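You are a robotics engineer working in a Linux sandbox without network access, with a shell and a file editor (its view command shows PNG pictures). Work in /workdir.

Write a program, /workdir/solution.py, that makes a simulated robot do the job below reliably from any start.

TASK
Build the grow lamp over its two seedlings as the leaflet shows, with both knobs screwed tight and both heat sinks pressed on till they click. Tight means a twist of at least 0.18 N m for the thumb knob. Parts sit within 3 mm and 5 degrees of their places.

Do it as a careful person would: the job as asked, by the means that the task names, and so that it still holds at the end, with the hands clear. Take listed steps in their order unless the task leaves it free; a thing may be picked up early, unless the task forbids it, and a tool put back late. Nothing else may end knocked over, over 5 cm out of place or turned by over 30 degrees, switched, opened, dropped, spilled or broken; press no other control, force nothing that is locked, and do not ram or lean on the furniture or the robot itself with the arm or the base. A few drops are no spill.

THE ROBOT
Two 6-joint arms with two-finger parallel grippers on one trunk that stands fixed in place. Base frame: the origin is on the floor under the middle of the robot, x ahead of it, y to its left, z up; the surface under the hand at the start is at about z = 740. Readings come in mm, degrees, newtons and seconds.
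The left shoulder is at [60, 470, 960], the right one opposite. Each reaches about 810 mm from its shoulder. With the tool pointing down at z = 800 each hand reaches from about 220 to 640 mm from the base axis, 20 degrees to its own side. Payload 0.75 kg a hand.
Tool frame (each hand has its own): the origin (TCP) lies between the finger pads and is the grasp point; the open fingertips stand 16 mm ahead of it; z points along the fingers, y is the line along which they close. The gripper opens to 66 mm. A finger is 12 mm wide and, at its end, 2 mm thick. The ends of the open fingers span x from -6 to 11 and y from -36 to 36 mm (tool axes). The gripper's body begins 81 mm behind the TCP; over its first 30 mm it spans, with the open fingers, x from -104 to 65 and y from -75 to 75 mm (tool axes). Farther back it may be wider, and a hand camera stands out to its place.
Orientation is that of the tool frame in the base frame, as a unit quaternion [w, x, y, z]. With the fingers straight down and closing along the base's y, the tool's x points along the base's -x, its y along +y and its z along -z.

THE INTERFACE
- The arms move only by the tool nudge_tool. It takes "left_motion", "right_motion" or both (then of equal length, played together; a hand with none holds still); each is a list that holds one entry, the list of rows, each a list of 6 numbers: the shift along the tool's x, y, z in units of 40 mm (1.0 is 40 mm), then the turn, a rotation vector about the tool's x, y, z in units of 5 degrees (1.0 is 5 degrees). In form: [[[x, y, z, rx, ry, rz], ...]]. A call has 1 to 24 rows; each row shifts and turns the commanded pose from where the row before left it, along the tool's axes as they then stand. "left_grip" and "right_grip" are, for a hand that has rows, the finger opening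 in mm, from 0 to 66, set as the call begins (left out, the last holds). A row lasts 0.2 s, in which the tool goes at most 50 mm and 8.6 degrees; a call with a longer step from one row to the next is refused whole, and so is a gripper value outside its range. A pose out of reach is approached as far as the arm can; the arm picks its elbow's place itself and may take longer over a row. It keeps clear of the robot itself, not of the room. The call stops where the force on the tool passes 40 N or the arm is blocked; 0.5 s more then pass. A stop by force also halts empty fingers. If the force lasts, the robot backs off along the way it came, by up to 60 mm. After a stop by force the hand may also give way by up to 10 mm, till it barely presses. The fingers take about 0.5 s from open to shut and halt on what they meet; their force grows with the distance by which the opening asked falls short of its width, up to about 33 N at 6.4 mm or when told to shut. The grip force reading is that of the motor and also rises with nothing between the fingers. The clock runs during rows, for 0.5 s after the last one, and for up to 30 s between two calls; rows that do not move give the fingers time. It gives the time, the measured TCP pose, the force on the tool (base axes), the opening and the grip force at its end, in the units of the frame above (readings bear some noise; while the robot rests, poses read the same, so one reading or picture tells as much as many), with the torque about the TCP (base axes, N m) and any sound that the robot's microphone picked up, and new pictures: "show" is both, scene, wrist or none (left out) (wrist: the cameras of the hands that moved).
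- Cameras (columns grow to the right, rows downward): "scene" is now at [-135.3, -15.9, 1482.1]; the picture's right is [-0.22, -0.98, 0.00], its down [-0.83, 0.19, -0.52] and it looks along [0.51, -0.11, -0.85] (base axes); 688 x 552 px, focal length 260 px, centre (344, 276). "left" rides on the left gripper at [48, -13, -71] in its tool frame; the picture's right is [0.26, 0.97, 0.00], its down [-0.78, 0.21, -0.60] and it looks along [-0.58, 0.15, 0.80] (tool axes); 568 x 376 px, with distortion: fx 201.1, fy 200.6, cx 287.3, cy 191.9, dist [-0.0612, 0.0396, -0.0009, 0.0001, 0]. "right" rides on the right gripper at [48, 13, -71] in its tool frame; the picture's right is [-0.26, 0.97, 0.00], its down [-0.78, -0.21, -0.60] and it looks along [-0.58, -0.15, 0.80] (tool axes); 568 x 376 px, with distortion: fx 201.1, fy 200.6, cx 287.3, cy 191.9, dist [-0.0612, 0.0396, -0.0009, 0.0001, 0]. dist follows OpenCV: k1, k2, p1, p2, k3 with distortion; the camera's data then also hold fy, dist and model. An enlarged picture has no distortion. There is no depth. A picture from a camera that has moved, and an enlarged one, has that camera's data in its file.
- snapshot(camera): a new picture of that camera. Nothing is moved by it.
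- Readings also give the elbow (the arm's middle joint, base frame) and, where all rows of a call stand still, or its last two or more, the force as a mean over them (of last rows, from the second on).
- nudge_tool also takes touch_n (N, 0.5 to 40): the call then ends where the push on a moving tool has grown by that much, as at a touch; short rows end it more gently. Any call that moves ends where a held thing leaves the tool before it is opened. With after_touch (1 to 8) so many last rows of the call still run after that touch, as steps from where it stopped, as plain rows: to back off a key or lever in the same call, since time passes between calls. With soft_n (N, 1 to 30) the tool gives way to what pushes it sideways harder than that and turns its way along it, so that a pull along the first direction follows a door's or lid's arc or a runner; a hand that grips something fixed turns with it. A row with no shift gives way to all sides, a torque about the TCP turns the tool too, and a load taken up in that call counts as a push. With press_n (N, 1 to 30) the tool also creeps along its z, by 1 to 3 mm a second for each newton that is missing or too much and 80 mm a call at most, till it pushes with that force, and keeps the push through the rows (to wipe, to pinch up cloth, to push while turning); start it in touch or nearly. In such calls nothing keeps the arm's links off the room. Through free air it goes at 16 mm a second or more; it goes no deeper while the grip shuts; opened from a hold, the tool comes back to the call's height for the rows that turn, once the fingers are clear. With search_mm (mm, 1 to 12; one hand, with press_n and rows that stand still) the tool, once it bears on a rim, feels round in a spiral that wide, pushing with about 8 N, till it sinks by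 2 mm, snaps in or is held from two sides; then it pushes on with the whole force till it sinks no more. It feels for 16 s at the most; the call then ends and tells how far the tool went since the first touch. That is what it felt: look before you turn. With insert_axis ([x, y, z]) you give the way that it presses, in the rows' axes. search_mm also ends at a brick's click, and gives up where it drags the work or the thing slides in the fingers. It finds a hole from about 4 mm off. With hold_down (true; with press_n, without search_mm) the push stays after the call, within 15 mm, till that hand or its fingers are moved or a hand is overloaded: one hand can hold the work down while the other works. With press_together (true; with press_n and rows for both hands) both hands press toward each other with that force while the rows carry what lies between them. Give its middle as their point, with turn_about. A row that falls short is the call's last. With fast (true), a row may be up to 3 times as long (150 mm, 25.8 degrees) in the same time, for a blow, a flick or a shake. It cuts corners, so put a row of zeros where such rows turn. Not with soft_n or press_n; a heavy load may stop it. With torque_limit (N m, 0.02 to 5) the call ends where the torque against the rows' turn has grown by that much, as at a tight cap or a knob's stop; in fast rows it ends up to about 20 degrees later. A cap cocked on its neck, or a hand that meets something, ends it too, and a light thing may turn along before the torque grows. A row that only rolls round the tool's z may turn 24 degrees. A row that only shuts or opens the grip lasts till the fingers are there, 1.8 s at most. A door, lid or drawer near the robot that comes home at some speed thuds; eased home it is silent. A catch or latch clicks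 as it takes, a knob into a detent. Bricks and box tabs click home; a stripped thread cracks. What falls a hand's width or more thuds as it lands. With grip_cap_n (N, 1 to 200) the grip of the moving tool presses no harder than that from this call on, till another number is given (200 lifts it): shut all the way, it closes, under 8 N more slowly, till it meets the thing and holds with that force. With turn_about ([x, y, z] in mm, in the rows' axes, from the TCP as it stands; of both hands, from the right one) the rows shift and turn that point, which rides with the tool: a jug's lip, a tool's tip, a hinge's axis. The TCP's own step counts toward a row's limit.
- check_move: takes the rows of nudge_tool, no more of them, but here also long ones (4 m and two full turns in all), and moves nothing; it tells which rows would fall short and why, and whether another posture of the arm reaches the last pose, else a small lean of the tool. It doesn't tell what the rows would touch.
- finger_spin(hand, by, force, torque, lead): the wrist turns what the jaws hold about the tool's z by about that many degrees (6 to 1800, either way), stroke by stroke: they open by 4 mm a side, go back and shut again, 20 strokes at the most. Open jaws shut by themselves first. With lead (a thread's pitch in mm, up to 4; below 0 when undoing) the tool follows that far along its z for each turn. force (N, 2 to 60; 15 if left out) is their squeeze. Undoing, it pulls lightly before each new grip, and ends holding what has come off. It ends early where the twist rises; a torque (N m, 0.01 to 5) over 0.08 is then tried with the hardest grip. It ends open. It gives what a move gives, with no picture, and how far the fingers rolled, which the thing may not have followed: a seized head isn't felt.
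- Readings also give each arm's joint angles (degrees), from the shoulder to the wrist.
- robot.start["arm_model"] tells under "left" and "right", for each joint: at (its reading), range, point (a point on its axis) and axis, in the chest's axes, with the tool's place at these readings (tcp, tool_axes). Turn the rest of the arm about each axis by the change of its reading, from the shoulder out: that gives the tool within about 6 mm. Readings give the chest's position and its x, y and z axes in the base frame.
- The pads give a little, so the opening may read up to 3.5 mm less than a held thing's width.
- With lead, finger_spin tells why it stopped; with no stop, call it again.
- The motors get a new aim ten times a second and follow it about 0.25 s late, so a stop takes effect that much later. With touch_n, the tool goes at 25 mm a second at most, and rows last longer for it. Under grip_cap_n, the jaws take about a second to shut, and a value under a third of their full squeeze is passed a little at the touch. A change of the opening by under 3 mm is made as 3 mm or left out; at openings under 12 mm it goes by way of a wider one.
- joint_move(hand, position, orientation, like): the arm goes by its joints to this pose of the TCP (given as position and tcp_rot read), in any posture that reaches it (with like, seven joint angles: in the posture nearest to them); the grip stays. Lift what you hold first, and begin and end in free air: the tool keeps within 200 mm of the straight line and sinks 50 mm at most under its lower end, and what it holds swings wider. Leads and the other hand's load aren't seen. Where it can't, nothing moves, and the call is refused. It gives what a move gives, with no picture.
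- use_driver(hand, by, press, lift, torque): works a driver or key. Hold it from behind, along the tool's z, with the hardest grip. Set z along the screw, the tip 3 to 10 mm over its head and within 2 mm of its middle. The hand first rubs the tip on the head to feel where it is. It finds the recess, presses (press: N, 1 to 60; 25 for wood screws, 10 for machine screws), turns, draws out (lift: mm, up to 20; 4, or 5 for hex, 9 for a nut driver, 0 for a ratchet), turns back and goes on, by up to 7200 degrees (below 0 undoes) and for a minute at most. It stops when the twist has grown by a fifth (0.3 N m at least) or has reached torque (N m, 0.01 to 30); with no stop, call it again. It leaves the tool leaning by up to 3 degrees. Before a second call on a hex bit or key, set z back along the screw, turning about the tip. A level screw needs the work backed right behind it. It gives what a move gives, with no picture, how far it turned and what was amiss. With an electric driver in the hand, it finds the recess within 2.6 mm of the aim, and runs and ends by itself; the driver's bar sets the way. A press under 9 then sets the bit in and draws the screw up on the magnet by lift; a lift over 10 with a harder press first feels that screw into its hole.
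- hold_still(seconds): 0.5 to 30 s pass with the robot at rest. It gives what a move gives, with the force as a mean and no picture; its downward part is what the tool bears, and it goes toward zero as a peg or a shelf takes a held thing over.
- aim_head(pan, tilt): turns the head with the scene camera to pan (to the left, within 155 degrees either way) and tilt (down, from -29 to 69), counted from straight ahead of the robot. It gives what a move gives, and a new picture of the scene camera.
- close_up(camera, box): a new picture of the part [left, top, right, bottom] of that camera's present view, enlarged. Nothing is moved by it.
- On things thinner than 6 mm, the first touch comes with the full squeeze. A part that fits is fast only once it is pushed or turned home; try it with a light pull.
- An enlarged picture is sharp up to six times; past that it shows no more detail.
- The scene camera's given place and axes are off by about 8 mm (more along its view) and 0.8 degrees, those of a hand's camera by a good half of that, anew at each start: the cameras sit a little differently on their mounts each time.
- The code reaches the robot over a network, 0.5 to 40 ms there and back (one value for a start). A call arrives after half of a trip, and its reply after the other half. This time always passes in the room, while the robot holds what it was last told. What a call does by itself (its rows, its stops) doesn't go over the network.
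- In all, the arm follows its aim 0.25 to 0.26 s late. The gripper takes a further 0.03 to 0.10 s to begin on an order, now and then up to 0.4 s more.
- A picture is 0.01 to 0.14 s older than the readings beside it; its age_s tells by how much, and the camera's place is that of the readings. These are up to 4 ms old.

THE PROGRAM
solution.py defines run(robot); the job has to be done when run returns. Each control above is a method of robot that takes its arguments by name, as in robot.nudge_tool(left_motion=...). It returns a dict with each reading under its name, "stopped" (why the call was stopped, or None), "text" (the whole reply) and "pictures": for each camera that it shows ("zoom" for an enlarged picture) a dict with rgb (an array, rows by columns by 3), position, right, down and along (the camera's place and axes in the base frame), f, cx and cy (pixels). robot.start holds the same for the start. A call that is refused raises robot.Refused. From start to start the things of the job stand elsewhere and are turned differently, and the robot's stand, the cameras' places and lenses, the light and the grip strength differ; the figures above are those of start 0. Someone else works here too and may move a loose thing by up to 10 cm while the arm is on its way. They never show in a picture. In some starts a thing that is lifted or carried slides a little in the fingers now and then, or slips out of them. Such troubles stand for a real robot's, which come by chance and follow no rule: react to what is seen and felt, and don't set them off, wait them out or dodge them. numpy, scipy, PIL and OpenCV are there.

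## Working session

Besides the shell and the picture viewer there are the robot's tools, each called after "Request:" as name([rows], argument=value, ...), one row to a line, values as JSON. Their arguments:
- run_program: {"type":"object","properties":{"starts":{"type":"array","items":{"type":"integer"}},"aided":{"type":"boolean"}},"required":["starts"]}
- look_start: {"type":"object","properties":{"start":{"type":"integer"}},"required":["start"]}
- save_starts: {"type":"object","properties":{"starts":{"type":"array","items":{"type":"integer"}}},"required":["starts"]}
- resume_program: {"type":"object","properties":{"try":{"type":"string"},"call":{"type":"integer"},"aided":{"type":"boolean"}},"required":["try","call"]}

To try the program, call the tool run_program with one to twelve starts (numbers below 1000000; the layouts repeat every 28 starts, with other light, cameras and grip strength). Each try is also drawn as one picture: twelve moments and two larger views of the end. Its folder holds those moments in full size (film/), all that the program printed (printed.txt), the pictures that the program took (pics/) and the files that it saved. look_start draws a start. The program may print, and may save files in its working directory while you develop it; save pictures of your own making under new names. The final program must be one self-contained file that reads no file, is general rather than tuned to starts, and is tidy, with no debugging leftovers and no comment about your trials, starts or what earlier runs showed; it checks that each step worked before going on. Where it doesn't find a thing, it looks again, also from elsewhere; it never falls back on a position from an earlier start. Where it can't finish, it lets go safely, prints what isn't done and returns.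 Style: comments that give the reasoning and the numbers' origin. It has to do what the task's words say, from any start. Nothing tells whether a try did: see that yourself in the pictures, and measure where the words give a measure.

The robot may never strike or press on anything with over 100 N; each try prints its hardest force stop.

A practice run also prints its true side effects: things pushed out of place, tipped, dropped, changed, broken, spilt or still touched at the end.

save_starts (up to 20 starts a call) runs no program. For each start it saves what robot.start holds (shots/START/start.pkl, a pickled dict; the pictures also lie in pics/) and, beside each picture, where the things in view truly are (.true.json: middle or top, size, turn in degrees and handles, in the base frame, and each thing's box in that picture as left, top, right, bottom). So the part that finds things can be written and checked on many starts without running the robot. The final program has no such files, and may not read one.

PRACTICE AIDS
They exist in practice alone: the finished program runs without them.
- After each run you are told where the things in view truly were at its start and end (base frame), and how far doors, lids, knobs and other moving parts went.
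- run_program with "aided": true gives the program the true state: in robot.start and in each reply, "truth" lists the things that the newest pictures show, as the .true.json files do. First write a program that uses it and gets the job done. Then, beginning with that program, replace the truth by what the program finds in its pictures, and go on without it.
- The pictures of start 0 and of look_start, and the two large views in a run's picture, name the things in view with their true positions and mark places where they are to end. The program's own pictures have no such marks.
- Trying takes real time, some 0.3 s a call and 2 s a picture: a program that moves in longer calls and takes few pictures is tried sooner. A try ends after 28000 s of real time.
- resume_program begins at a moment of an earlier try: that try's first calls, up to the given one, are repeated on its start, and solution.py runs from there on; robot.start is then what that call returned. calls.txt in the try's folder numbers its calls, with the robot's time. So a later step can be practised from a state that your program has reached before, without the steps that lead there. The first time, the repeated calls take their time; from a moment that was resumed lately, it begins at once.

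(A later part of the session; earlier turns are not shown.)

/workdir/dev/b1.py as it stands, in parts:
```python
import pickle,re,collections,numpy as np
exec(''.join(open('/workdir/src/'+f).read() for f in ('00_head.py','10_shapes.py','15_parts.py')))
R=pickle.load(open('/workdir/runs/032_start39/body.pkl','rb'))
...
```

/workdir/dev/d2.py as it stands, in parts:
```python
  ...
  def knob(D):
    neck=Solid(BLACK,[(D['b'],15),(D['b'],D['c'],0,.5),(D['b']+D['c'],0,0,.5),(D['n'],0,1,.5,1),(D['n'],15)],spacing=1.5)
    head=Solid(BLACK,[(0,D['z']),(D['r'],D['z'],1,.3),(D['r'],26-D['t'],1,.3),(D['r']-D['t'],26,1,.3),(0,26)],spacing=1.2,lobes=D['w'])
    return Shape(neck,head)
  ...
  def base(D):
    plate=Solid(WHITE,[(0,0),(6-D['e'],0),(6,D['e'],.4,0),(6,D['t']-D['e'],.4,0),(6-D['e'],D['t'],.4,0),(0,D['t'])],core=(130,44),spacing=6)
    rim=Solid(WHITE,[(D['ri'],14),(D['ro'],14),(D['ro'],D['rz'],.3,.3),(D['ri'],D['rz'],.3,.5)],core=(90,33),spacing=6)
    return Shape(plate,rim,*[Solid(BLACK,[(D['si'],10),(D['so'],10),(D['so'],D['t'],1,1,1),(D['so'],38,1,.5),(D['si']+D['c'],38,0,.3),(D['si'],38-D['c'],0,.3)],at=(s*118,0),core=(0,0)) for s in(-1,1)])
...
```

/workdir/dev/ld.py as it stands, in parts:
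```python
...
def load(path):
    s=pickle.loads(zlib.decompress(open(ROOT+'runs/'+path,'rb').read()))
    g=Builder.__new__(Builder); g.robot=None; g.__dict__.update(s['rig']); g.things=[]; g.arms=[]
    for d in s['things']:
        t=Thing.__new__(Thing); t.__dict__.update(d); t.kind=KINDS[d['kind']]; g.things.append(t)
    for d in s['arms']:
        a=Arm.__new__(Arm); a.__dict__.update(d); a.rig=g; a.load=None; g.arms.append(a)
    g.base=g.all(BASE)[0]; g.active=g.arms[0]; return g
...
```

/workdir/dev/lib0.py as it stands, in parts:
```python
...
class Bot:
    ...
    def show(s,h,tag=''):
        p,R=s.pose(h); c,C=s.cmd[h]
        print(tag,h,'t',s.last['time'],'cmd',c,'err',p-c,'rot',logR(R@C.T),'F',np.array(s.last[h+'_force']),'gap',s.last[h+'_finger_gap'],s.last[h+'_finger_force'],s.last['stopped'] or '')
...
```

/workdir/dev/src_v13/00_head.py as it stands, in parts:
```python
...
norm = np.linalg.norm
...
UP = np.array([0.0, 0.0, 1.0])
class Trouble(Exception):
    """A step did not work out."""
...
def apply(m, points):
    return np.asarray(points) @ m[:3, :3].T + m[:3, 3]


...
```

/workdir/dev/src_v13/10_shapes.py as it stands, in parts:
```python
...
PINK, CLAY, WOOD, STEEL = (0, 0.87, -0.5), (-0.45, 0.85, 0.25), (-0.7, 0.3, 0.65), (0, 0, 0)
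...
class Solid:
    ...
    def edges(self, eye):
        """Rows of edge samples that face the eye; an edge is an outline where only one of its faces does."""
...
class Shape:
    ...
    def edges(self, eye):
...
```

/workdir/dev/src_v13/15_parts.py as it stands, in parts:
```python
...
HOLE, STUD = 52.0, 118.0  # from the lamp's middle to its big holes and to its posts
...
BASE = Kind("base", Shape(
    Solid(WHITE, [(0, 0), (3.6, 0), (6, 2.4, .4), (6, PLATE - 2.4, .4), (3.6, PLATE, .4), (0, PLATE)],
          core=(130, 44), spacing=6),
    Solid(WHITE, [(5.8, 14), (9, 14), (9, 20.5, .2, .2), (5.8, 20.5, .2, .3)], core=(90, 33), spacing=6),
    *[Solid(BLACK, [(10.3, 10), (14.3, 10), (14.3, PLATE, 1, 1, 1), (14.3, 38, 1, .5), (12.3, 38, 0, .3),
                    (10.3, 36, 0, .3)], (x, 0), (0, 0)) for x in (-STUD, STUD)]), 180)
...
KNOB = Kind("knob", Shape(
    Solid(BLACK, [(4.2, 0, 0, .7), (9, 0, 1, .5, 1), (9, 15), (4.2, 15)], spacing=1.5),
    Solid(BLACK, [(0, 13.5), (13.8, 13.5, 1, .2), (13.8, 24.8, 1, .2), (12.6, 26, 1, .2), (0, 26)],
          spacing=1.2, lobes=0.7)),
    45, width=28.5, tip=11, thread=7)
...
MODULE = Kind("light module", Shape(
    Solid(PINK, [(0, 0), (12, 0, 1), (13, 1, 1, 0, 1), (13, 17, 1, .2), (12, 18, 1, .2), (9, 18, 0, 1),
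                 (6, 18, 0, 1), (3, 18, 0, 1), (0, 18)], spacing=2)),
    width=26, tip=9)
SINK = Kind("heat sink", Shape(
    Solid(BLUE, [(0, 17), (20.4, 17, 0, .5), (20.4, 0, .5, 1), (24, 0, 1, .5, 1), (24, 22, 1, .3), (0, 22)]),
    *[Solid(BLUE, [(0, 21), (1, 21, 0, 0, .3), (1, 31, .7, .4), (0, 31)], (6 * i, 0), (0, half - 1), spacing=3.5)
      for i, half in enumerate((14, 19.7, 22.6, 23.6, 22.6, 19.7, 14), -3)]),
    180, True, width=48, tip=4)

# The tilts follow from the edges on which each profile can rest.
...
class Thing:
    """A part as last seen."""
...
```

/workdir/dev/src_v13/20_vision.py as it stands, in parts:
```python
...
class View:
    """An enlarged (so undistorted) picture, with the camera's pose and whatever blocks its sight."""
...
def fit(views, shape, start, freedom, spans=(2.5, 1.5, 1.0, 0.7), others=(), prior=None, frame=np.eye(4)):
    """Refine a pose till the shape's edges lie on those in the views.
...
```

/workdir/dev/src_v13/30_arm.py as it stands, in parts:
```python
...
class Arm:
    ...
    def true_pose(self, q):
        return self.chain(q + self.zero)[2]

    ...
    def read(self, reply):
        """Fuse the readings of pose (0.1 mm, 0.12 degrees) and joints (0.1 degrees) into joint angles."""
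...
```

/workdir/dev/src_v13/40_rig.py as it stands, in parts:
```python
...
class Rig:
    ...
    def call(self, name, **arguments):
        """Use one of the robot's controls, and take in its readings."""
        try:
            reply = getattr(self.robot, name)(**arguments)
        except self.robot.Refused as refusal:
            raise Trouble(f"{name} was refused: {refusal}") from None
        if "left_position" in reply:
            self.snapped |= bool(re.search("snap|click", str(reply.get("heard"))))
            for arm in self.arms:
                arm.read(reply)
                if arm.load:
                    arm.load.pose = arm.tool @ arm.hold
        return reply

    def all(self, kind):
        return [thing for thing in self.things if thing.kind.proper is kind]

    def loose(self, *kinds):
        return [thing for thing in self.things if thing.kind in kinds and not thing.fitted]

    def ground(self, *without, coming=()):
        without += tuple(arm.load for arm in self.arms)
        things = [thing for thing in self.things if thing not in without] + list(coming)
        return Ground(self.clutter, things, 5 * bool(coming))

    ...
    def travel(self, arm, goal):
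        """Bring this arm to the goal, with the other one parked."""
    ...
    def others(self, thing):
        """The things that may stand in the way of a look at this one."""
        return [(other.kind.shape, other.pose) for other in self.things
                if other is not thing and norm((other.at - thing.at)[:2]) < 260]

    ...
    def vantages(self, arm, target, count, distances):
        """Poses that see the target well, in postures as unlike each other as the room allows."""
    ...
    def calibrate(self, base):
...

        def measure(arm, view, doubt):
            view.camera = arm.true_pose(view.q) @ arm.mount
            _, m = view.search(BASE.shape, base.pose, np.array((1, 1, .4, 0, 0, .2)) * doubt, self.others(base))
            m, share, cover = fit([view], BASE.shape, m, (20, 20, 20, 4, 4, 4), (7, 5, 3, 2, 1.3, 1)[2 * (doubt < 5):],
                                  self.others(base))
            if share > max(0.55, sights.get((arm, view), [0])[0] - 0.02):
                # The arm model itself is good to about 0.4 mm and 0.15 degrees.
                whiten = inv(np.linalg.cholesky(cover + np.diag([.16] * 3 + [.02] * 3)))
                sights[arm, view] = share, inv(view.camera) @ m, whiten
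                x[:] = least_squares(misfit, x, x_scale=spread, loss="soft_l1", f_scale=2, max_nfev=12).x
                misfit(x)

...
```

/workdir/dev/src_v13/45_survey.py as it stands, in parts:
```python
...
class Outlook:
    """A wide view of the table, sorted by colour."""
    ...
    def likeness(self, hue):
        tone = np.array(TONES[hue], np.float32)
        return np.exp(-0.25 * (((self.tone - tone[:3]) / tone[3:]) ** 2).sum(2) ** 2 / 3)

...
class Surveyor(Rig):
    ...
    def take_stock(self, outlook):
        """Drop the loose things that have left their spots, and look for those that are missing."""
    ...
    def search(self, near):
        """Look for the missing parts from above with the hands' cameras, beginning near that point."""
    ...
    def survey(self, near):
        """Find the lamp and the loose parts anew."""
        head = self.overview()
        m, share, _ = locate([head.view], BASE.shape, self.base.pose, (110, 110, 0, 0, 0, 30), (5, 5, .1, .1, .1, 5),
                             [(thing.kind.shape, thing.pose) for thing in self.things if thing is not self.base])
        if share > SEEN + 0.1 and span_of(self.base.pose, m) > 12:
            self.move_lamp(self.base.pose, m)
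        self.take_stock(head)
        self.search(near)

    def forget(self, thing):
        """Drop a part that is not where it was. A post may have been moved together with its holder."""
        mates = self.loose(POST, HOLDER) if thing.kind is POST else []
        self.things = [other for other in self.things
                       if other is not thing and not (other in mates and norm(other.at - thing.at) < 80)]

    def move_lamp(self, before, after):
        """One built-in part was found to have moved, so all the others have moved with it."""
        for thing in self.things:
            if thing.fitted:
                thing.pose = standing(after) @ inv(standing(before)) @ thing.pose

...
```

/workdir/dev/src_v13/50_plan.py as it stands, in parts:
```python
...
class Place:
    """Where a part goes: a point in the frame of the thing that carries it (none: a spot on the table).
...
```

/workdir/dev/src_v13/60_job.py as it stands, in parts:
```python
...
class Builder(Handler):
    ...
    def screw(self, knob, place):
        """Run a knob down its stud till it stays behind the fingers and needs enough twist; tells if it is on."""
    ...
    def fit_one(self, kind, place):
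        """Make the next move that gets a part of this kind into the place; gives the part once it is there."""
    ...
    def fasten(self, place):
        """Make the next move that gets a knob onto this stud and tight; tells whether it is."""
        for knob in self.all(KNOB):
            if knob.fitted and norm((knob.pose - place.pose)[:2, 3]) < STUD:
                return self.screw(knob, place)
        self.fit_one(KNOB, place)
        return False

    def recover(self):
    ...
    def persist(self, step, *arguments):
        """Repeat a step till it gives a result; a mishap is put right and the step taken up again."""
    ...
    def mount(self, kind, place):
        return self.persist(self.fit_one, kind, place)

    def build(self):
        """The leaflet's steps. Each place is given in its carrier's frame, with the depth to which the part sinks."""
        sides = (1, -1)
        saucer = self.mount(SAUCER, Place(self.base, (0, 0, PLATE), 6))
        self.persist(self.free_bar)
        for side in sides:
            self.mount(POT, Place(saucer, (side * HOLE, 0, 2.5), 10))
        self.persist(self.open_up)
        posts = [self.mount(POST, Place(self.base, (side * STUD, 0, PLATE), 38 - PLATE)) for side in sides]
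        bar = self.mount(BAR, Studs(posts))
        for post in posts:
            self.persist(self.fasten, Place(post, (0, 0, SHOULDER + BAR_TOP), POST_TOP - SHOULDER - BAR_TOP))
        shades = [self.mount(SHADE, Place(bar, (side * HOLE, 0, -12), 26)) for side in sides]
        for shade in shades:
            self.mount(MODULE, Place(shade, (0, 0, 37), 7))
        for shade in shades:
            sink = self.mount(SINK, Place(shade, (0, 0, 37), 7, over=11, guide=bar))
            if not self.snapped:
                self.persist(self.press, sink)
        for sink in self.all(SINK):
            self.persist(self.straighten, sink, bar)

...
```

```bash
cd /workdir; cat > dev/t2.py <<'E'
import glob,re,collections,sys
import numpy as np
S=collections.defaultdict(list)
for d in sorted(glob.glob('/workdir/runs/0[34]*_start*')):
    try: L=open(d+'/out.txt').read().split('\n')
    except: continue
    held=None; G=collections.OrderedDict()
    for l in L:
        m=re.match(r'\s*(\d+)\s+\d+\s+(.*)',l)
        if not m: continue
        n,t=int(m[1]),m[2]
        if t.startswith('pick '): pk=re.match(r'pick . ([a-z /0-9]+)\[',t)[1]; held=None
        if t.startswith('put '): held=pk.split('/')[0]
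        if t.startswith(('let_go','stroke','survey')): held=None
        f=re.match(r'fit#(\d+) ([a-z /0-9]+?) (\d\.\d\d) ',t)
        if f and held and f[2].split('/')[0]==held: G.setdefault((n,held),[]).append((float(f[3]),int(f[1])))
    for (n,k),v in G.items(): S[k].append((max(v)[0],d.split('/')[-1],max(v)[1],len(v)))
for k,v in S.items():
    s=np.array([x[0] for x in v]); print(k,len(s),np.percentile(s,[1,5,25,50]).round(2),[x for x in v if x[0]<.56][:14])
E
python3 dev/t2.py
```

```text
saucer 75 [0.65 0.68 0.72 0.76] []
pot 154 [0.52 0.57 0.62 0.69] [(0.52, '030_start51', 50, 21), (0.53, '030_start58', 50, 21), (0.51, '031_start43', 70, 21), (0.51, '035_start43', 50, 21), (0.55, '036_start71', 80, 21)]
post 279 [0.67 0.76 0.85 0.89] [(0.54, '035_start65', 424, 49), (0.5, '035_start65', 456, 49)]
bar 306 [0.15 0.52 0.83 0.86] [(0.18, '030_start58', 164, 21), (0.13, '030_start58', 187, 21), (0.14, '030_start58', 210, 21), (0.09, '030_start58', 237, 21), (0.15, '030_start58', 257, 21), (0.18, '030_start58', 271, 21), (0.21, '030_start58', 287, 21), (0.24, '030_start58', 314, 21), (0.24, '030_start58', 341, 21), (0.26, '030_start58', 355, 21), (0.45, '030_start58', 371, 21), (0.53, '030_start58', 389, 21), (0.29, '030_start58', 418, 21), (0.52, '031_start41', 80, 21)]
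knob 548 [0.67 0.76 0.8  0.82] [(0.51, '034_start13', 582, 21)]
shade 167 [0.67 0.74 0.8  0.84] []
light module 148 [0.87 0.9  0.95 0.96] []
heat sink 137 [0.39 0.78 0.92 0.95] [(0.39, '040_start95', 172, 21), (0.4, '040_start95', 195, 21), (0.47, '040_start95', 218, 21), (0.39, '040_start95', 241, 21), (0.42, '040_start95', 263, 21)]
```

```bash
cd /workdir; cat src/30_arm.py; sed -n 1,75p src/50_plan.py
```

```text
# ---------------------------------------------------------------- the arms

UPPER_ARM, FOREARM, HAND = np.array([60.0, 0.0, 300.0]), 300.0, 199.8  # from arm_model
JOINT_LOW = np.array([-170, -100, 2, -170, -100, -170.0])  # arm_model's ranges, less a margin
JOINT_HIGH = np.array([170, 69, 172, 170, 120, 170.0])
STRETCH = 598.0  # shoulder to wrist; the links add up to 606, and the aim must be free to lead
# Degrees by which a joint sags below its aim, and by which it trails it while it slides (fitted to the readings).
# The second rows are the growth of each per metre of reach.
SAG = np.array([[0, 0, 0.3, 0, 0.1, 0], [0, 2.7, 0, 0, 0, 0]])
FRICTION = np.array([[0.11, 0.3, 0.38, 0.16, 0.21, 0.21], [0, 1.7, 0, 0, 0, 0]])
STIFFNESS = np.array([43, 265, 227, 78, 37, 10.4])  # N m per radian, from the forces read while pressing


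def about_y(angle):
    c, s = np.cos(np.radians(angle)), np.sin(np.radians(angle))
    return np.array([[c, 0, s], [0, 1, 0], [-s, 0, c]])


def about_z(angle):
    c, s = np.cos(np.radians(angle)), np.sin(np.radians(angle))
    return np.array([[c, -s, 0], [s, c, 0], [0, 0, 1]])


class Arm:
    """One arm. Poses given to it and read from it are true ones, with the joints' zero errors taken out.

    The controller's aim can't be read, and it wanders by 0.4 mm a call. So it is tracked here, led by the
    joints' sag and friction, and put right after each free move from where the joints have come to rest.
    """

    def __init__(self, rig, name):
        self.rig, self.name = rig, name
        self.sign = 1 if name == "right" else -1
        model = rig.robot.start["arm_model"][name]
        self.shoulder = np.array(model["point"][1]) + np.round(rig.robot.start["chest position"])
        self.zero = np.zeros(6)  # true joint angles less read ones
        self.way = np.zeros(6)  # -1 to 1: which way each joint last slid
        self.read(rig.robot.start)
        self.plan, self.aim = self.q, self.aim_for(self.q)  # where the joints should be; what the controller is told
        self.lens = rig.robot.start["pictures"][name]
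        self.nominal_mount = inv(self.tool) @ camera_pose(self.lens)
        self.mount = self.nominal_mount
        self.opening = 66.0
        self.load = self.hold = None  # the thing in the fingers, and its pose in the tool's frame
        self.source = self.width = None  # where it stood and the grip that took it; its width there

    def chain(self, q):
        """Joint points, joint axes and tool pose at these angles."""
        s = self.sign
        swing = about_z(s * q[0])
        elbow = self.shoulder + swing @ about_y(q[1]) @ UPPER_ARM
        fore = swing @ about_y(q[1] + q[2])
        wrist = elbow + FOREARM * fore[:, 2]
        hand = fore @ about_z(s * q[3]) @ about_y(q[4])
        points = np.array([self.shoulder, self.shoulder, elbow, wrist, wrist, wrist])
        axes = np.array([s * UP, swing[:, 1], swing[:, 1], s * fore[:, 2], hand[:, 1], s * hand[:, 2]])
        return points, axes, pose(wrist + HAND * hand[:, 2], hand @ about_z(s * q[5]))

    def solve(self, m):
        """Joint angles for a pose, elbow up and wrist bent down; out of reach, the arm is stretched."""
        x, y, z = m[:3, 3] - HAND * m[:3, 2] - self.shoulder
        upper, span = norm(UPPER_ARM), norm([x, y, z])
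        bend = np.arccos(np.clip((span ** 2 - upper ** 2 - FOREARM ** 2) / (2 * upper * FOREARM), -1, 1))
        lift = np.arctan2(np.hypot(x, y), z) - np.arctan2(FOREARM * np.sin(bend), upper + FOREARM * np.cos(bend))
        crook = np.arctan2(UPPER_ARM[0], UPPER_ARM[2])
        swing, q1, q2 = np.degrees([np.arctan2(y, x), lift - crook, bend + crook])
        r = (about_z(swing) @ about_y(q1 + q2)).T @ m[:3, :3]
        q3, q4, q5 = np.degrees([np.arctan2(r[1, 2], r[0, 2]), np.arccos(np.clip(r[2, 2], -1, 1)),
                                 np.arctan2(r[2, 1], -r[2, 0])])
        return np.array([self.sign * swing, q1, q2, self.sign * q3, q4, self.sign * q5])

    def angles(self, m):
        """The read angles at which the tool truly stands at m."""
        return self.solve(m) - self.zero

    def true_pose(self, q):
        return self.chain(q + self.zero)[2]

    def slack(self, m):
        """How far inside its reach (mm) and joint ranges (degrees) the arm is at m; below 0 it can't."""
        if norm(m[:3, 3] - HAND * m[:3, 2] - self.shoulder) > STRETCH + 6:
            return -10.0
        q = self.angles(m)
        span = norm(self.chain(q)[0][3] - self.shoulder)
        # The wrist is kept well bent and the forearm little rolled: a straight wrist flips over.
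        return min(STRETCH - span, *(q - JOINT_LOW), *(JOINT_HIGH - q), q[4] - 13, 75 - abs(q[3]))

    def read(self, reply):
        """Fuse the readings of pose (0.1 mm, 0.12 degrees) and joints (0.1 degrees) into joint angles."""
        q = np.delete(np.array(reply[self.name + "_joint angles"], float), 2)
        w, x, y, z = reply[self.name + "_tcp_rot"]
        points, axes, m = self.chain(q)
        miss = np.r_[(reply[self.name + "_position"] - m[:3, 3]) / 0.1,
                     turn_of(Rotation.from_quat([x, y, z, w]).as_matrix() @ m[:3, :3].T) / 0.12, np.zeros(6)]
        slope = np.vstack([np.radians(np.cross(axes, m[:3, 3] - points).T) / 0.1, axes.T / 0.12, np.eye(6) / 0.1])
        self.q = q + np.linalg.lstsq(slope, miss, rcond=None)[0]
        self.gap, self.twist = reply[self.name + "_finger_gap"], reply[self.name + "_torque"][2]
        self.push = reply[self.name + "_force"][2]  # upwards; friction alone accounts for up to 8 N of it

    @property
    def tool(self):
        return self.true_pose(self.q)

    def aim_for(self, q):
        reach = norm((self.chain(q)[0][3] - self.shoulder)[:2]) / 1000
        return self.chain(q + (1, reach) @ (self.way * FRICTION - SAG))[2]

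    def correct(self, trust):
        """Take that share of each joint's miss as an error of the tracked aim, unless the hand is held up."""
        if self.push < 12:
            self.aim = self.chain(self.solve(self.aim) + trust * np.clip(self.q - self.plan, -1.5, 1.5))[2]

    def send(self, aims, **options):
        """Play a list of aim poses as rows; ends at the first stop and tells why."""
        longest = 126 if options.get("fast") else 42  # a row may turn by 8.6 degrees, a fast one three times that
        aims = [between(a, b, (i + 1) / count) for a, b in zip([self.aim] + aims, aims)
                for count in [int(span_of(a, b) / longest) + 1] for i in range(count)]
        for first in range(0, len(aims), 24):
            rows, before = [], self.aim
            for aim in aims[first:first + 24]:
                step = inv(before) @ aim
                rows.append([*map(float, step[:3, 3] / 40), *map(float, turn_of(step[:3, :3]) / 5)])
                before = aim
            reply = self.rig.call("nudge_tool", **{self.name + "_motion": [rows], self.name + "_grip": self.opening},
                                  **options)
            stop = reply["stopped"] or ("out of reach" if "out of reach" in reply["text"] else None)
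            self.aim = before
            if stop:
                self.plan, self.aim, self.way = self.q, self.chain(self.q)[2], 0 * self.way
            if self.lost_load():
                raise Trouble(f"the {self.load.kind.name} slipped out of the fingers")
            if stop:
                return stop
        return None

    def lost_load(self):
        return self.load is not None and self.gap < self.width - 6

    def paced(self, path, pace):
        """The way through these joint angles cut into rows of up to pace mm, easing in and out."""
        path = np.array([self.plan] + list(path))
        fine = np.vstack([path[:1]] + [np.linspace(a, b, int(np.abs(b - a).max() / 2) + 2)[1:]
                                       for a, b in zip(path, path[1:])])
        poses = [self.chain(q)[2] for q in fine]
        way = np.cumsum([0] + [span_of(a, b) + 1e-6 for a, b in zip(poses, poses[1:])])
        steps = []
        while sum(steps) < way[-1]:
            count = len(steps) + 1
            steps = [min(pace, 4 * 2.2 ** i, 2.5 * 2.0 ** (count - 1 - i)) for i in range(count)]
        marks = np.cumsum(steps) * way[-1] / sum(steps)
        return np.column_stack([np.interp(marks, way, column) for column in fine.T])

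    def follow(self, path, pace=30.0, learn=0.6, **options):
        """Go through a list of joint angles (with no pace, one a row). learn is 0 where the hand may touch."""
        start, aims = self.plan, []
        for q in self.paced(path, pace) if pace else path:
            self.plan, self.way = q, np.clip(self.way + (q - self.plan) / 0.03, -1, 1)
            aims.append(self.aim_for(q))
        stop = self.send(aims, **options)
        self.correct(learn * (np.abs(self.way) > 0.9) * (np.abs(self.plan - start) > 0.02))
        return stop

    def line(self, goal, pace=15.0, learn=0.6):
        """Straight to a pose."""
        here = self.true_pose(self.plan)
        count = int(span_of(here, goal) / 10) + 1
        return self.follow([self.angles(between(here, goal, (i + 1) / count)) for i in range(count)], pace, learn)

    def glide(self, goal, point=(0, 0, 0), side=0.5, spin=1.0):
        """Come down on a pose again and again, till that point of the tool is within side mm of its upright line.

        A joint that sticks may be anywhere in its friction band. So each is made to slide in from one side;
        then a stroke repeats to 0.4 mm, and the arm can go on down with no joint turning back.
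        """
        if self.slack(goal) < -6:
            raise Trouble(f"the {self.name} hand would have to go beyond its reach")
        q = self.angles(goal)
        top = self.angles(raised(goal, 12)) - q
        top = np.where(top < 0, -1, 1) * np.maximum(np.abs(top), 0.3)
        for trust in (0.6, 0.5, 0.5, 0.5):
            self.follow([q + part * top for part in (1, 1, 0.55, 0.2, 0)], None, 0)
            self.correct(trust)
            miss = apply(self.tool, point) - apply(goal, point)
            askew = abs(wrap(yaw_of(self.tool) - yaw_of(goal)))
            if self.push > 12 or norm(miss[:2]) < side and abs(miss[2]) < 2.5 and askew < spin:
                break
        if norm(miss[:2]) > 6:
            raise Trouble(f"the {self.name} hand does not get to its place")

    def relax(self):
        """Stop pushing."""
        self.plan, self.way = self.q, 0 * self.way
        self.follow([self.q], None)

    def grip(self, opening, force=200, rows=1):
        self.opening = float(opening)
        self.send([self.aim] * rows, grip_cap_n=force)
        return self.gap


# ---------------------------------------------------------------- planning grips

LEANS = range(0, 55, 5)  # beyond 50 degrees the hand's camera meets the table
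SMALL = (POST, POT, KNOB, SHADE, MODULE, SINK)


class Place:
    """Where a part goes: a point in the frame of the thing that carries it (none: a spot on the table).

    depth is how far the part travels from first meeting its carrier till it is seated, and over how much
    higher it must be to come in sideways. It is turned like its carrier, or like the thing given as guide.
    """

    def __init__(self, carrier, at, depth=0.0, over=0.0, yaw=0.0, guide=None):
        self.carrier, self.at, self.depth, self.yaw = carrier, np.array(at, float), depth, yaw
        self.clear, self.guide, self.marks = depth + over, guide or carrier, [carrier] if carrier else []

    @property
    def pose(self):
        if not self.carrier:
            return upright(self.at, self.yaw)
        return upright(apply(self.carrier.pose, self.at), yaw_of(self.guide.pose))

    def focus(self, mark):
        """The point of that mark that matters for this place."""
        return raised(self.pose, self.depth)[:3, 3]


class Studs(Place):
    """The bar's place, given by the tips of the two studs."""

    def __init__(self, posts):
        super().__init__(posts[0], (0, 0, 0), POST_TOP - SHOULDER)
        self.marks = posts

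    @property
    def pose(self):
        a, b = (self.focus(post) for post in self.marks)
        way = (a - b) / norm(a - b)
        # The camera looks along the bar, and its error along its sight grows with the square of the distance.
        middle = np.average([a - STUD * way, b + STUD * way], 0, [post.seen_from ** -4 for post in self.marks])
        return upright(middle - self.depth * UP, np.degrees(np.arctan2(way[1], way[0])))

    def focus(self, mark):
        return apply(mark.pose, (0, 0, POST_TOP))


def cheapest(options):
    """The option with the least first entry, or one that costs infinitely much."""
    return min(options, key=lambda option: option[0], default=(np.inf,))


def in_way(points, thing, margin=9.0):
    """Whether any of the points comes within that margin of a small part."""
    near = norm(points[:, :2] - thing.at[:2], axis=1) < thing.kind.radius + margin
    return (points[near, 2] < thing.at[2] + thing.kind.height + 3).any()


class Planner(Surveyor):
    """Chooses arm and grip for each move of a part. Costs are in rough units of risk."""

    def strain(self, arm, tool, gap, ground, rise):
        """The cost of having the hand at this pose and rising from it; infinite if that can't be done."""
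        slack = arm.slack(tool)
        if min(slack, arm.slack(raised(tool, rise))) < ground.spare / 2:
            return np.inf
        q = arm.angles(tool)
        near, wide = ground.headroom(self.body(arm, q, gap, load=False))
        return 2 * (wide < 0) + 2 * max(0, 1 - slack / 16) + abs(q[5]) / 120 + abs(q[3]) / 40 if near > 0 else np.inf

    def grips(self, arm, kind, m, ground, rise=0, headings=None, leans=LEANS):
        """The cost of each grip (heading, lean, offset) that is possible on a part at m."""
        # More than 60 mm off its middle the bar may swing in a weak grip: a last resort, never planned ahead.
```

```bash
cd /workdir; grep -v -E 'stock#.*gone \(\) new \(\)' runs/040_start95/out.txt | cut -c1-190 | awk '$1>=210 && $1<=250' | head -60;  python3 - <<'E'
import pickle,numpy as np
L=pickle.load(open('/workdir/runs/040_start95/log.pkl','rb'))
for i in range(214,230):
    n,k,r,a=L[i]; h='left' if 'left_motion' in k else 'right'
    print(i+1,n,h,len(k[h+'_motion'][0]) if h+'_motion' in k else '',r.get('time'),r.get(h+'_position'),r.get(h+'_force'),r.get(h+'_finger_gap'),r.get('stopped'),r.get('heard'))
E
```

```text
 210   358     fit#93 post 0.83 [432.95  96.34 755.98] yaw 5.7 tilt 0.3 d [ 1.5  0.9  0.3 -0.2 -0.6  1. ]
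 210   358   sits L post[433  96 756] place[433  97 756] -> True
 210   358     miss [-0.3  0.1  0.2] tilt 0.3 yaw 1.1 true None
 210   358 CHECKPOINT 4 call 210
 210   358 mount post place[ 452 -139  755]
 210   358   plan post[588 200 750] place[ 452 -139  755] -> (8.28,L,(270,10,0),spot[340 -60 740],(270,10,0))
 210   358   pick L post[588 200 750] (270,10,0)
 212   364     fit#94 post 0.82 [590.38 198.47 750.48] yaw 80.0 tilt 0.2 d [-1.4 -3.   0.5  0.  -0.2 -1. ]
 220   376   put L spot[340 -60 740] (270,10,0)
 223   382     fit#95 post 0.96 [335.93 -58.28 772.42] yaw 28.7 tilt 0.9 d [ 0.6  1.1  1.8  0.9  0.6 -0.7]
 225   385     TROUBLE the post does not come down on the table
 225   385   recover
 227   388     put L spot[280   0 740] (270,10,0)
 230   393       fit#96 post 0.93 [281.97   2.24 784.54] yaw 29.4 tilt 0.7 d [ 0.4  0.2 -0.2  0.2 -1.1  0.7]
 235   399     let_go L post
 239   403     fit#97 post 0.91 [281.93  -2.26 738.81] yaw 27.1 tilt 0.5 d [ 2.8  0.5 -1.3  0.8 -0.7 -2.1]
 239   403     survey [341.39 -57.   868.36]
 247   409   plan post[282  -2 739] place[ 452 -139  755] -> (0.74,R,(0,0,0),place[ 452 -139  755],(270,0,0))
 247   409   pick R post[282  -2 739] (0,0,0)
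 249   415     fit#98 post 0.77 [282.91  -1.16 739.79] yaw 29.6 tilt 0.1 d [ 1.4  0.5  1.  -0.   0.3  2.6]
215 nudge_tool left 9 370.2 [594.1, 193.8, 875.3] [-1.0, 0.8, 3.1] 40.2 None None
216 nudge_tool left 2 371.1 [593.5, 194.1, 868.5] [-0.7, 0.5, 2.2] 40.2 None None
217 nudge_tool left 1 371.9 [593.5, 194.1, 868.4] [-10.5, 5.8, -0.5] 40.2 None None
218 nudge_tool left 1 372.6 [593.6, 194.0, 868.4] [-9.7, 4.5, 0.2] 40.2 None None
219 nudge_tool left 4 374.1 [593.7, 194.0, 868.4] [-9.8, 4.1, 1.0] 19.1 None None
220 nudge_tool left 5 375.6 [594.9, 194.6, 901.0] [-1.6, 0.9, -5.8] 19.1 None None
221 nudge_tool left 24 381.1 [337.6, -67.9, 890.9] [4.1, -8.1, 1.7] 19.1 None None
222 nudge_tool left 1 382.0 [337.2, -66.7, 889.0] [5.1, -11.8, 0.3] 19.1 None None
223 close_up right  None None None None None None
224 nudge_tool left 6 383.9 [341.1, -63.6, 867.4] [-3.1, 4.0, 0.4] 19.1 None None
225 nudge_tool left 2 384.9 [341.3, -64.8, 867.9] [-3.8, 7.6, 0.0] 19.1 None None
226 hold_still right  386.4 [246.1, -483.5, 1032.8] [0.5, -0.5, 0.2] 65.5 None None
227 nudge_tool left 6 388.1 [342.5, -65.9, 913.9] [2.6, -5.6, -3.7] 19.1 None None
228 nudge_tool left 10 392.6 [283.2, -6.0, 904.6] [0.4, -1.5, 3.1] 19.1 None None
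229 nudge_tool left 1 393.3 [282.7, -6.4, 901.5] [0.7, -0.8, 2.6] 19.1 None None
230 close_up right  None None None None None None
```

```bash
cd /workdir; grep -h -o "heard: [a-z ,]*" runs/0[234]*_start*/out.txt | sort | uniq -c; for f in runs/0[34]*_start*/out.txt; do grep -A1 "thud" $f | cut -c1-150 | tr '\n' '|' | sed "s#^#$f #" ; grep -q thud $f && echo; done | cut -c1-420
```

```text
    122 heard: snap
     54 heard: thud
      7 heard: thud, thud
      1 heard: thud, thud, thud
      1 heard: thud, thud, thud, thud
runs/031_start39/out.txt  164   299       !! nudge_tool None ['heard: thud']| 164   299       grip (48.5,) 48.5 0.0|
runs/033_start0/out.txt   56   116 !! nudge_tool None ['heard: thud']|  59   123 pick L pot[311 104 740] (300,0,0)|--|  69   141 !! nudge_tool None ['heard: thud']|  72   148 pick R shade[ 368 -366  740] (15,0,0)|--|  82   164 !! nudge_tool None ['heard: thud']|  85   169 pick R shade[ 667 -273  740] (15,25,0)|--|  94   186 !! nudge_tool None ['heard: thud']|  97   191 pick R knob[ 561 -254  740] (90,0,0)|--| 106   2
runs/033_start13/out.txt   57   114 !! nudge_tool None ['heard: thud']|  60   120 pick L pot[336 146 739] (330,0,0)|--|  91   167 !! nudge_tool None ['heard: thud']|  94   174 pick R knob[ 596 -387  740] (345,5,0)|--| 103   190 !! nudge_tool None ['heard: thud']| 106   196 pick R knob[ 401 -287  740] (15,0,0)|--| 115   211 !! nudge_tool None ['heard: thud']| 116   214 !! hold_still None ['heard: thud, thud']| 118   2
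runs/033_start4/out.txt   63   131 !! nudge_tool None ['heard: thud']|  64   134 !! hold_still None ['heard: thud, thud']|  66   137 pick L pot[369 353 740] (300,0,0)|--|  77   158 !! nudge_tool None ['heard: thud']|  80   164 pick R shade[ 647 -169  740] (30,30,0)|--|  89   181 !! nudge_tool None ['heard: thud']|  92   188 pick R shade[ 321 -193  740] (45,0,0)|--| 103   206 !! nudge_tool None ['heard: thud']| 106   
runs/033_start8/out.txt   60   125 !! nudge_tool None ['heard: thud']|  63   131 pick L pot[408 240 740] (30,0,0)|--|  74   154 !! nudge_tool None ['heard: thud']|  77   161 pick R shade[ 486 -317  740] (300,5,0)|--| 113   227 !! nudge_tool None ['heard: thud']| 116   233 pick R knob[ 510 -254  740] (60,0,0)|--| 126   250 !! nudge_tool None ['heard: thud']| 129   256 pick R light module[ 455 -157  740] (75,0,0)|--| 1
runs/034_start13/out.txt  507  1125 !! nudge_tool None ['heard: thud']| 507  1125 grip (28,) 27.9 0.1|
runs/035_start61/out.txt  787  1305     !! nudge_tool stopped in row 10 (right hand): the held thing left the tool; the commanded pose is now the measured one ['heard: thud']| 787  1305     TROUBLE the heat sink slipped out of the fingers|
runs/035_start65/out.txt  126   215     !! nudge_tool stopped in row 9 (left hand): the held thing left the tool; the commanded pose is now the measured one ['heard: thud, thu| 126   215     TROUBLE the pot slipped out of the fingers|
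runs/036_start68/out.txt  129   226     !! nudge_tool stopped in row 8 (left hand): the held thing left the tool; the commanded pose is now the measured one ['heard: thud']| 129   226     TROUBLE the pot slipped out of the fingers|
runs/038_start79/out.txt   55   115     !! nudge_tool None ['heard: thud']|  56   117     DROPPED saucer [376.  43. 846.]|
runs/038_start80/out.txt   85   158     !! nudge_tool None ['heard: thud']|  86   160     !! nudge_tool None ['heard: thud, thud, thud']|  86   160     DROPPED pot [310. 314. 844.]|
runs/039_start78/out.txt  114   214     !! nudge_tool None ['heard: thud']| 115   216     !! nudge_tool None ['heard: thud, thud']| 115   216     DROPPED pot [317. 281. 841.]|--| 309  1076         !! nudge_tool None ['heard: thud']| 310  1078         DROPPED post [566. 313. 877.]|
runs/039_start79/out.txt  133   234     !! nudge_tool None ['heard: thud']| 134   236     DROPPED pot [415. 244. 854.]|
runs/039_start81/out.txt  121   221     !! nudge_tool None ['heard: thud']| 122   223     DROPPED pot [389.  34. 845.]|--| 171   304     !! nudge_tool None ['heard: thud']| 172   306     DROPPED pot [506. 194. 862.]|--| 405   746     !! nudge_tool None ['heard: thud']| 406   748     !! nudge_tool None ['heard: thud, thud']| 406   748     DROPPED post [364.  -2. 828.]|--| 520   978     !! nudge_tool None ['heard: thud
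runs/040_start95/out.txt  743  1263     !! nudge_tool None ['heard: thud']| 743  1263     put L spot[300  20 740] (210,20,0)|
```

```bash
cd /workdir; python3 - <<'E'
import re
def sub(f,a,b):
    s=open('src/'+f).read(); assert s.count(a)==1,(f,a,s.count(a)); open('src/'+f,'w').write(s.replace(a,b))
sub('15_parts.py','    180, True, width=48, tip=4)\n','    180, True, width=48, tip=4, slide=15)\n')
sub('30_arm.py','''slipped out of the fingers")
''','''slipped out of the fingers")
            if "thud" in str(reply.get("heard")):
                raise Trouble("something has fallen")
''')
sub('40_rig.py','''        def measure(arm, view, doubt):
            view.camera = arm.true_pose(view.q) @ arm.mount
            _, m = view.search(BASE.shape, base.pose, np.array((1, 1, .4, 0, 0, .2)) * doubt, self.others(base))
            m, share, cover = fit([view], BASE.shape, m, (20, 20, 20, 4, 4, 4), (7, 5, 3, 2, 1.3, 1)[2 * (doubt < 5):],
                                  self.others(base))
            if share >''','''        def measure(arm, view, doubts):
            """Seek the base within the first of these distances, and farther out while the match is poor."""
            view.camera, matches = arm.true_pose(view.q) @ arm.mount, []
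            for doubt in doubts:
                _, m = view.search(BASE.shape, base.pose, np.array((1, 1, .4, 0, 0, .2)) * doubt, self.others(base))
                matches.append(fit([view], BASE.shape, m, (20, 20, 20, 4, 4, 4),
                                   (7, 5, 3, 2, 1.3, 1)[2 * (doubt < 5):], self.others(base)))
                if matches[-1][1] > 0.75:
                    break
            m, share, cover = max(matches, key=lambda match: match[1])
            if share >''')
sub('40_rig.py','''        for arm in self.arms:
            views = []
            for m in self.vantages(arm, base.at + 15 * UP, 7, (150, 210)):
                self.travel(arm, m)
                doubt = (55, 15, 8)[min(sum(seer is arm for seer, _ in sights), 2)]
                views.append(self.view(arm, apply(base.pose, BASE.shape.hull), doubt))
                measure(arm, views[-1], doubt)
            # The first views were matched from a poor guess and may have caught on wrong edges.
            for view in views + views:
                measure(arm, view, 3)
            if sum(seer is arm for seer, _ in sights) < 4:
                raise Trouble(f"the {arm.name} hand's camera can't make out the base")
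''','''        def look_round(arm, distances):
            """Match seven views from these distances; gives how many of all the arm's views match well."""
            views = []
            for m in self.vantages(arm, base.at + 15 * UP, 7, distances):
                self.travel(arm, m)
                views.append(self.view(arm, apply(base.pose, BASE.shape.hull), 25 if views else 55))
                measure(arm, views[-1], (55, 25) if len(views) == 1 else (10, 25, 55))
            # The first views were matched from a poor guess and may have caught on wrong edges.
            for view in views + views:
                measure(arm, view, (3, 10))
            return sum(seer is arm and share > 0.7 for (seer, _), (share, _, _) in sights.items())

        for arm in self.arms:
            if look_round(arm, (150, 210)) < 4 and look_round(arm, (180, 240)) < 3:
                raise Trouble(f"the {arm.name} hand's camera can't make out the base")
''')
sub('45_survey.py','''            self.move_lamp(self.base.pose, m)
        self.take_stock(head)
''','''            self.move_lamp(self.base.pose, m)
        # Till its heat sink is on, a light module may be knocked out of its shade.
        for module in self.all(MODULE):
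            if module.fitted and all(norm(sink.at - module.at) > 25 for sink in self.all(SINK)) \\
                    and head.likeness(PINK)[head.cover([module])].mean() < 0.05:
                self.forget(module)
                self.fallen += (MODULE,)
        self.take_stock(head)
''')
sub('40_rig.py','''    def ground(self, *without''','''    def fitted_at(self, kind, m):
        """The built-in part of this kind that is straight over or under m, if there is one."""
        return next((thing for thing in self.all(kind) if thing.fitted and norm((thing.pose - m)[:2, 3]) < HOLE), None)

    def ground(self, *without''')
sub('60_job.py','''        for knob in self.all(KNOB):
            if knob.fitted and norm((knob.pose - place.pose)[:2, 3]) < STUD:
                return self.screw(knob, place)
        self.fit_one(KNOB, place)
        return False
''','''        if knob := self.fitted_at(KNOB, place.pose):
            return self.screw(knob, place)
        self.fit_one(KNOB, place)
        return False

    def cap(self, place, seats):
        """Make the next move that gets a heat sink into this place; first, each seat must have its light module."""
        for seat in seats:
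            if not self.fitted_at(MODULE, seat.pose):
                self.fit_one(MODULE, seat)
                return None
        return self.fit_one(SINK, place)
''')
sub('60_job.py','''        for shade in shades:
            self.mount(MODULE, Place(shade, (0, 0, 37), 7))
        for shade in shades:
            sink = self.mount(SINK, Place(shade, (0, 0, 37), 7, over=11, guide=bar))
''','''        seats = [Place(shade, (0, 0, 37), 7) for shade in shades]
        for seat in seats:
            self.mount(MODULE, seat)
        for shade in shades:
            sink = self.persist(self.cap, Place(shade, (0, 0, 37), 7, over=11, guide=bar), seats)
''')
E
cat > dev/t3.py <<'E'
# good-sight counts per arm in past calibrations (last re-measure pass)
import glob,re,numpy as np
R=[]
for d in sorted(glob.glob('/workdir/runs/0[34]*_start*')):
    try: L=open(d+'/out.txt').read().split('CHECKPOINT 0')[0].split('\n')
    except: continue
    s=[float(m[1]) for l in L for m in [re.search(r'fit#\d+ base (\d\.\d\d)',l)] if m]
    if len(s)>=42: R.append((d.split('/')[-1],s[14:21],s[35:42]))
print(len(R))
for k in (1,2):
    print(np.bincount([sum(x>.7 for x in r[k]) for r in R]), np.bincount([sum(x>.55 for x in r[k]) for r in R]))
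for r in R:
    if min(sum(x>.7 for x in r[k]) for k in (1,2))<6: print(r)
E
python3 dev/t3.py; cat build.sh; ls runs/040_start95 | grep stock
```

```text
74
[ 0  0  0  0  1  3 15 55] [ 0  0  0  0  0  0  0 74]
[ 0  0  0  0  1  7 12 54] [ 0  0  0  0  0  0  0 74]
('031_start40', [0.82, 0.82, 0.76, 0.72, 0.63, 0.76, 0.69], [0.86, 0.92, 0.88, 0.92, 0.88, 0.8, 0.85])
('031_start42', [0.76, 0.79, 0.72, 0.69, 0.81, 0.77, 0.76], [0.94, 0.9, 0.82, 0.87, 0.67, 0.7, 0.74])
('031_start48', [0.87, 0.9, 0.86, 0.89, 0.81, 0.8, 0.83], [0.7, 0.83, 0.74, 0.79, 0.69, 0.76, 0.81])
('033_start13', [0.94, 0.83, 0.83, 0.85, 0.9, 0.81, 0.84], [0.84, 0.9, 0.72, 0.76, 0.62, 0.81, 0.66])
('034_start13', [0.94, 0.85, 0.83, 0.89, 0.84, 0.82, 0.85], [0.83, 0.9, 0.72, 0.78, 0.61, 0.8, 0.67])
('034_start25', [0.95, 0.79, 0.81, 0.96, 0.78, 0.78, 0.76], [0.59, 0.79, 0.81, 0.7, 0.71, 0.77, 0.62])
('035_start57', [0.93, 0.84, 0.82, 0.82, 0.8, 0.61, 0.63], [0.86, 0.89, 0.88, 0.91, 0.81, 0.79, 0.81])
('035_start61', [0.94, 0.81, 0.81, 0.83, 0.94, 0.8, 0.83], [0.8, 0.83, 0.72, 0.8, 0.66, 0.59, 0.78])
('035_start65', [0.83, 0.9, 0.82, 0.83, 0.7, 0.83, 0.7], [0.92, 0.91, 0.83, 0.87, 0.74, 0.72, 0.8])
('036_start70', [0.7, 0.75, 0.66, 0.68, 0.72, 0.72, 0.76], [0.87, 0.86, 0.81, 0.88, 0.75, 0.75, 0.74])
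('037_start84', [0.81, 0.81, 0.88, 0.9, 0.82, 0.71, 0.6], [0.86, 0.85, 0.79, 0.69, 0.77, 0.67, 0.83])
('040_start87', [0.87, 0.79, 0.81, 0.85, 0.76, 0.71, 0.8], [0.85, 0.82, 0.84, 0.78, 0.8, 0.6, 0.69])
#!/bin/bash
# build.sh [final] | [-s checkpoint.bin] [-n stop_after] [-q] [extra.py]
cd /workdir
if [ "$1" = final ]; then cat src/*.py > solution.py; exit; fi
S=""; N=99; V=True; X=""
while [ $# -gt 0 ]; do case $1 in -s) S=$(base64 -w0 $2); python3 -c "import pickle,zlib;print('resume at call',pickle.loads(zlib.decompress(open('$2','rb').read()))['n'])"; shift;; -n) N=$2; shift;; -q) V=False;; *) X=$1;; esac; shift; done
{ cat src/*.py; echo; echo "STATE='$S'; STOP_AFTER=$N; VERBOSE=$V; TRACED='mount pick put let_go calibrate screw stroke press straighten drag make_room set_aside open_up recover survey find_lamp move_lamp forget'.split()"; cat dev/wrap.py $X; } > solution.py
python3 -c "exec(open('solution.py').read())"
stock_1.pkl
stock_2.pkl
stock_3.pkl
stock_4.pkl
```

```bash
cd /workdir; python3 - <<'E'
def sub(f,a,b):
    s=open('src/'+f).read(); assert s.count(a)==1,(f,a,s.count(a)); open('src/'+f,'w').write(s.replace(a,b))
sub('40_rig.py','''gives how many of all the arm's views match well."""''','''gives how many of all the arm's views are matched."""''')
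sub('40_rig.py','''            return sum(seer is arm and share > 0.7 for (seer, _), (share, _, _) in sights.items())
''','''            return sum(seer is arm for seer, _ in sights)
''')
sub('40_rig.py','''(150, 210)) < 4 and look_round(arm, (180, 240)) < 3:''','''(150, 210)) < 6 and look_round(arm, (180, 240)) < 6:''')
E
export OMP_NUM_THREADS=1; cat > dev/t4.py <<'E'
exec(open('/workdir/dev/show.py').read().split("if __name__")[0])
exec(open('/workdir/src/30_arm.py').read()); exec(open('/workdir/src/40_rig.py').read()); exec(open('/workdir/src/45_survey.py').read())
import sys
for f in sys.argv[1:]:
    d=pickle.load(open(f,'rb'))
    if not any(k=='light module' and fit_ for k,m,fit_,_ in d['things']): continue
    v=View(dict(rgb=cv2.imdecode(d['rgb'],1),f=d['f'],cx=d['middle'][0]+.5,cy=d['middle'][1]+.5),d['camera'])
    if d['camera'][2,3]<1400: continue
    o=Outlook(v,())
    print(f,[(m[:3,3].round(),round(float(o.likeness(PINK)[o.cover([Thing(MODULE,m)])].mean()),3)) for k,m,fit_,_ in d['things'] if k=='light module' and fit_])
E
python3 dev/t4.py runs/0[234]*_start*/stock_*.pkl; ./build.sh -q -n 0
```

```text
runs/023_start0/stock_4.pkl [(array([451.,  11., 919.]), 0.0), (array([449., -94., 920.]), 0.636)]
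runs/023_start5/stock_3.pkl [(array([435., -56., 919.]), 0.0), (array([437.,  48., 919.]), 0.0)]
runs/023_start5/stock_4.pkl [(array([435., -56., 919.]), 0.0), (array([437.,  48., 919.]), 0.0)]
runs/023_start5/stock_5.pkl [(array([435., -56., 919.]), 0.0), (array([437.,  48., 919.]), 0.0)]
runs/023_start5/stock_6.pkl [(array([435., -56., 919.]), 0.0), (array([437.,  48., 919.]), 0.0)]
runs/023_start5/stock_7.pkl [(array([435., -56., 919.]), 0.0), (array([437.,  48., 919.]), 0.0)]
runs/029_start47/stock_5.pkl [(array([454.,  28., 920.]), 0.0), (array([462., -76., 920.]), 0.579)]
runs/031_start40/stock_5.pkl [(array([506.,  10., 920.]), 0.0), (array([503., 113., 920.]), 0.0)]
runs/035_start61/stock_4.pkl [(array([ 430., -130.,  920.]), 0.621), (array([433., -25., 919.]), 0.0)]
runs/035_start61/stock_6.pkl [(array([ 430., -130.,  920.]), 0.619), (array([433., -25., 919.]), 0.0)]
runs/036_start70/stock_4.pkl [(array([499., 173., 921.]), 0.61)]
runs/040_start90/stock_4.pkl [(array([443.,  59., 920.]), 0.639), (array([453., 164., 919.]), 0.0)]
runs/040_start92/stock_3.pkl [(array([451., -33., 920.]), 0.621), (array([453.,  72., 919.]), 0.0)]
runs/040_start95/stock_4.pkl [(array([446., -73., 919.]), 0.592), (array([437.,  32., 920.]), 0.0)]
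```

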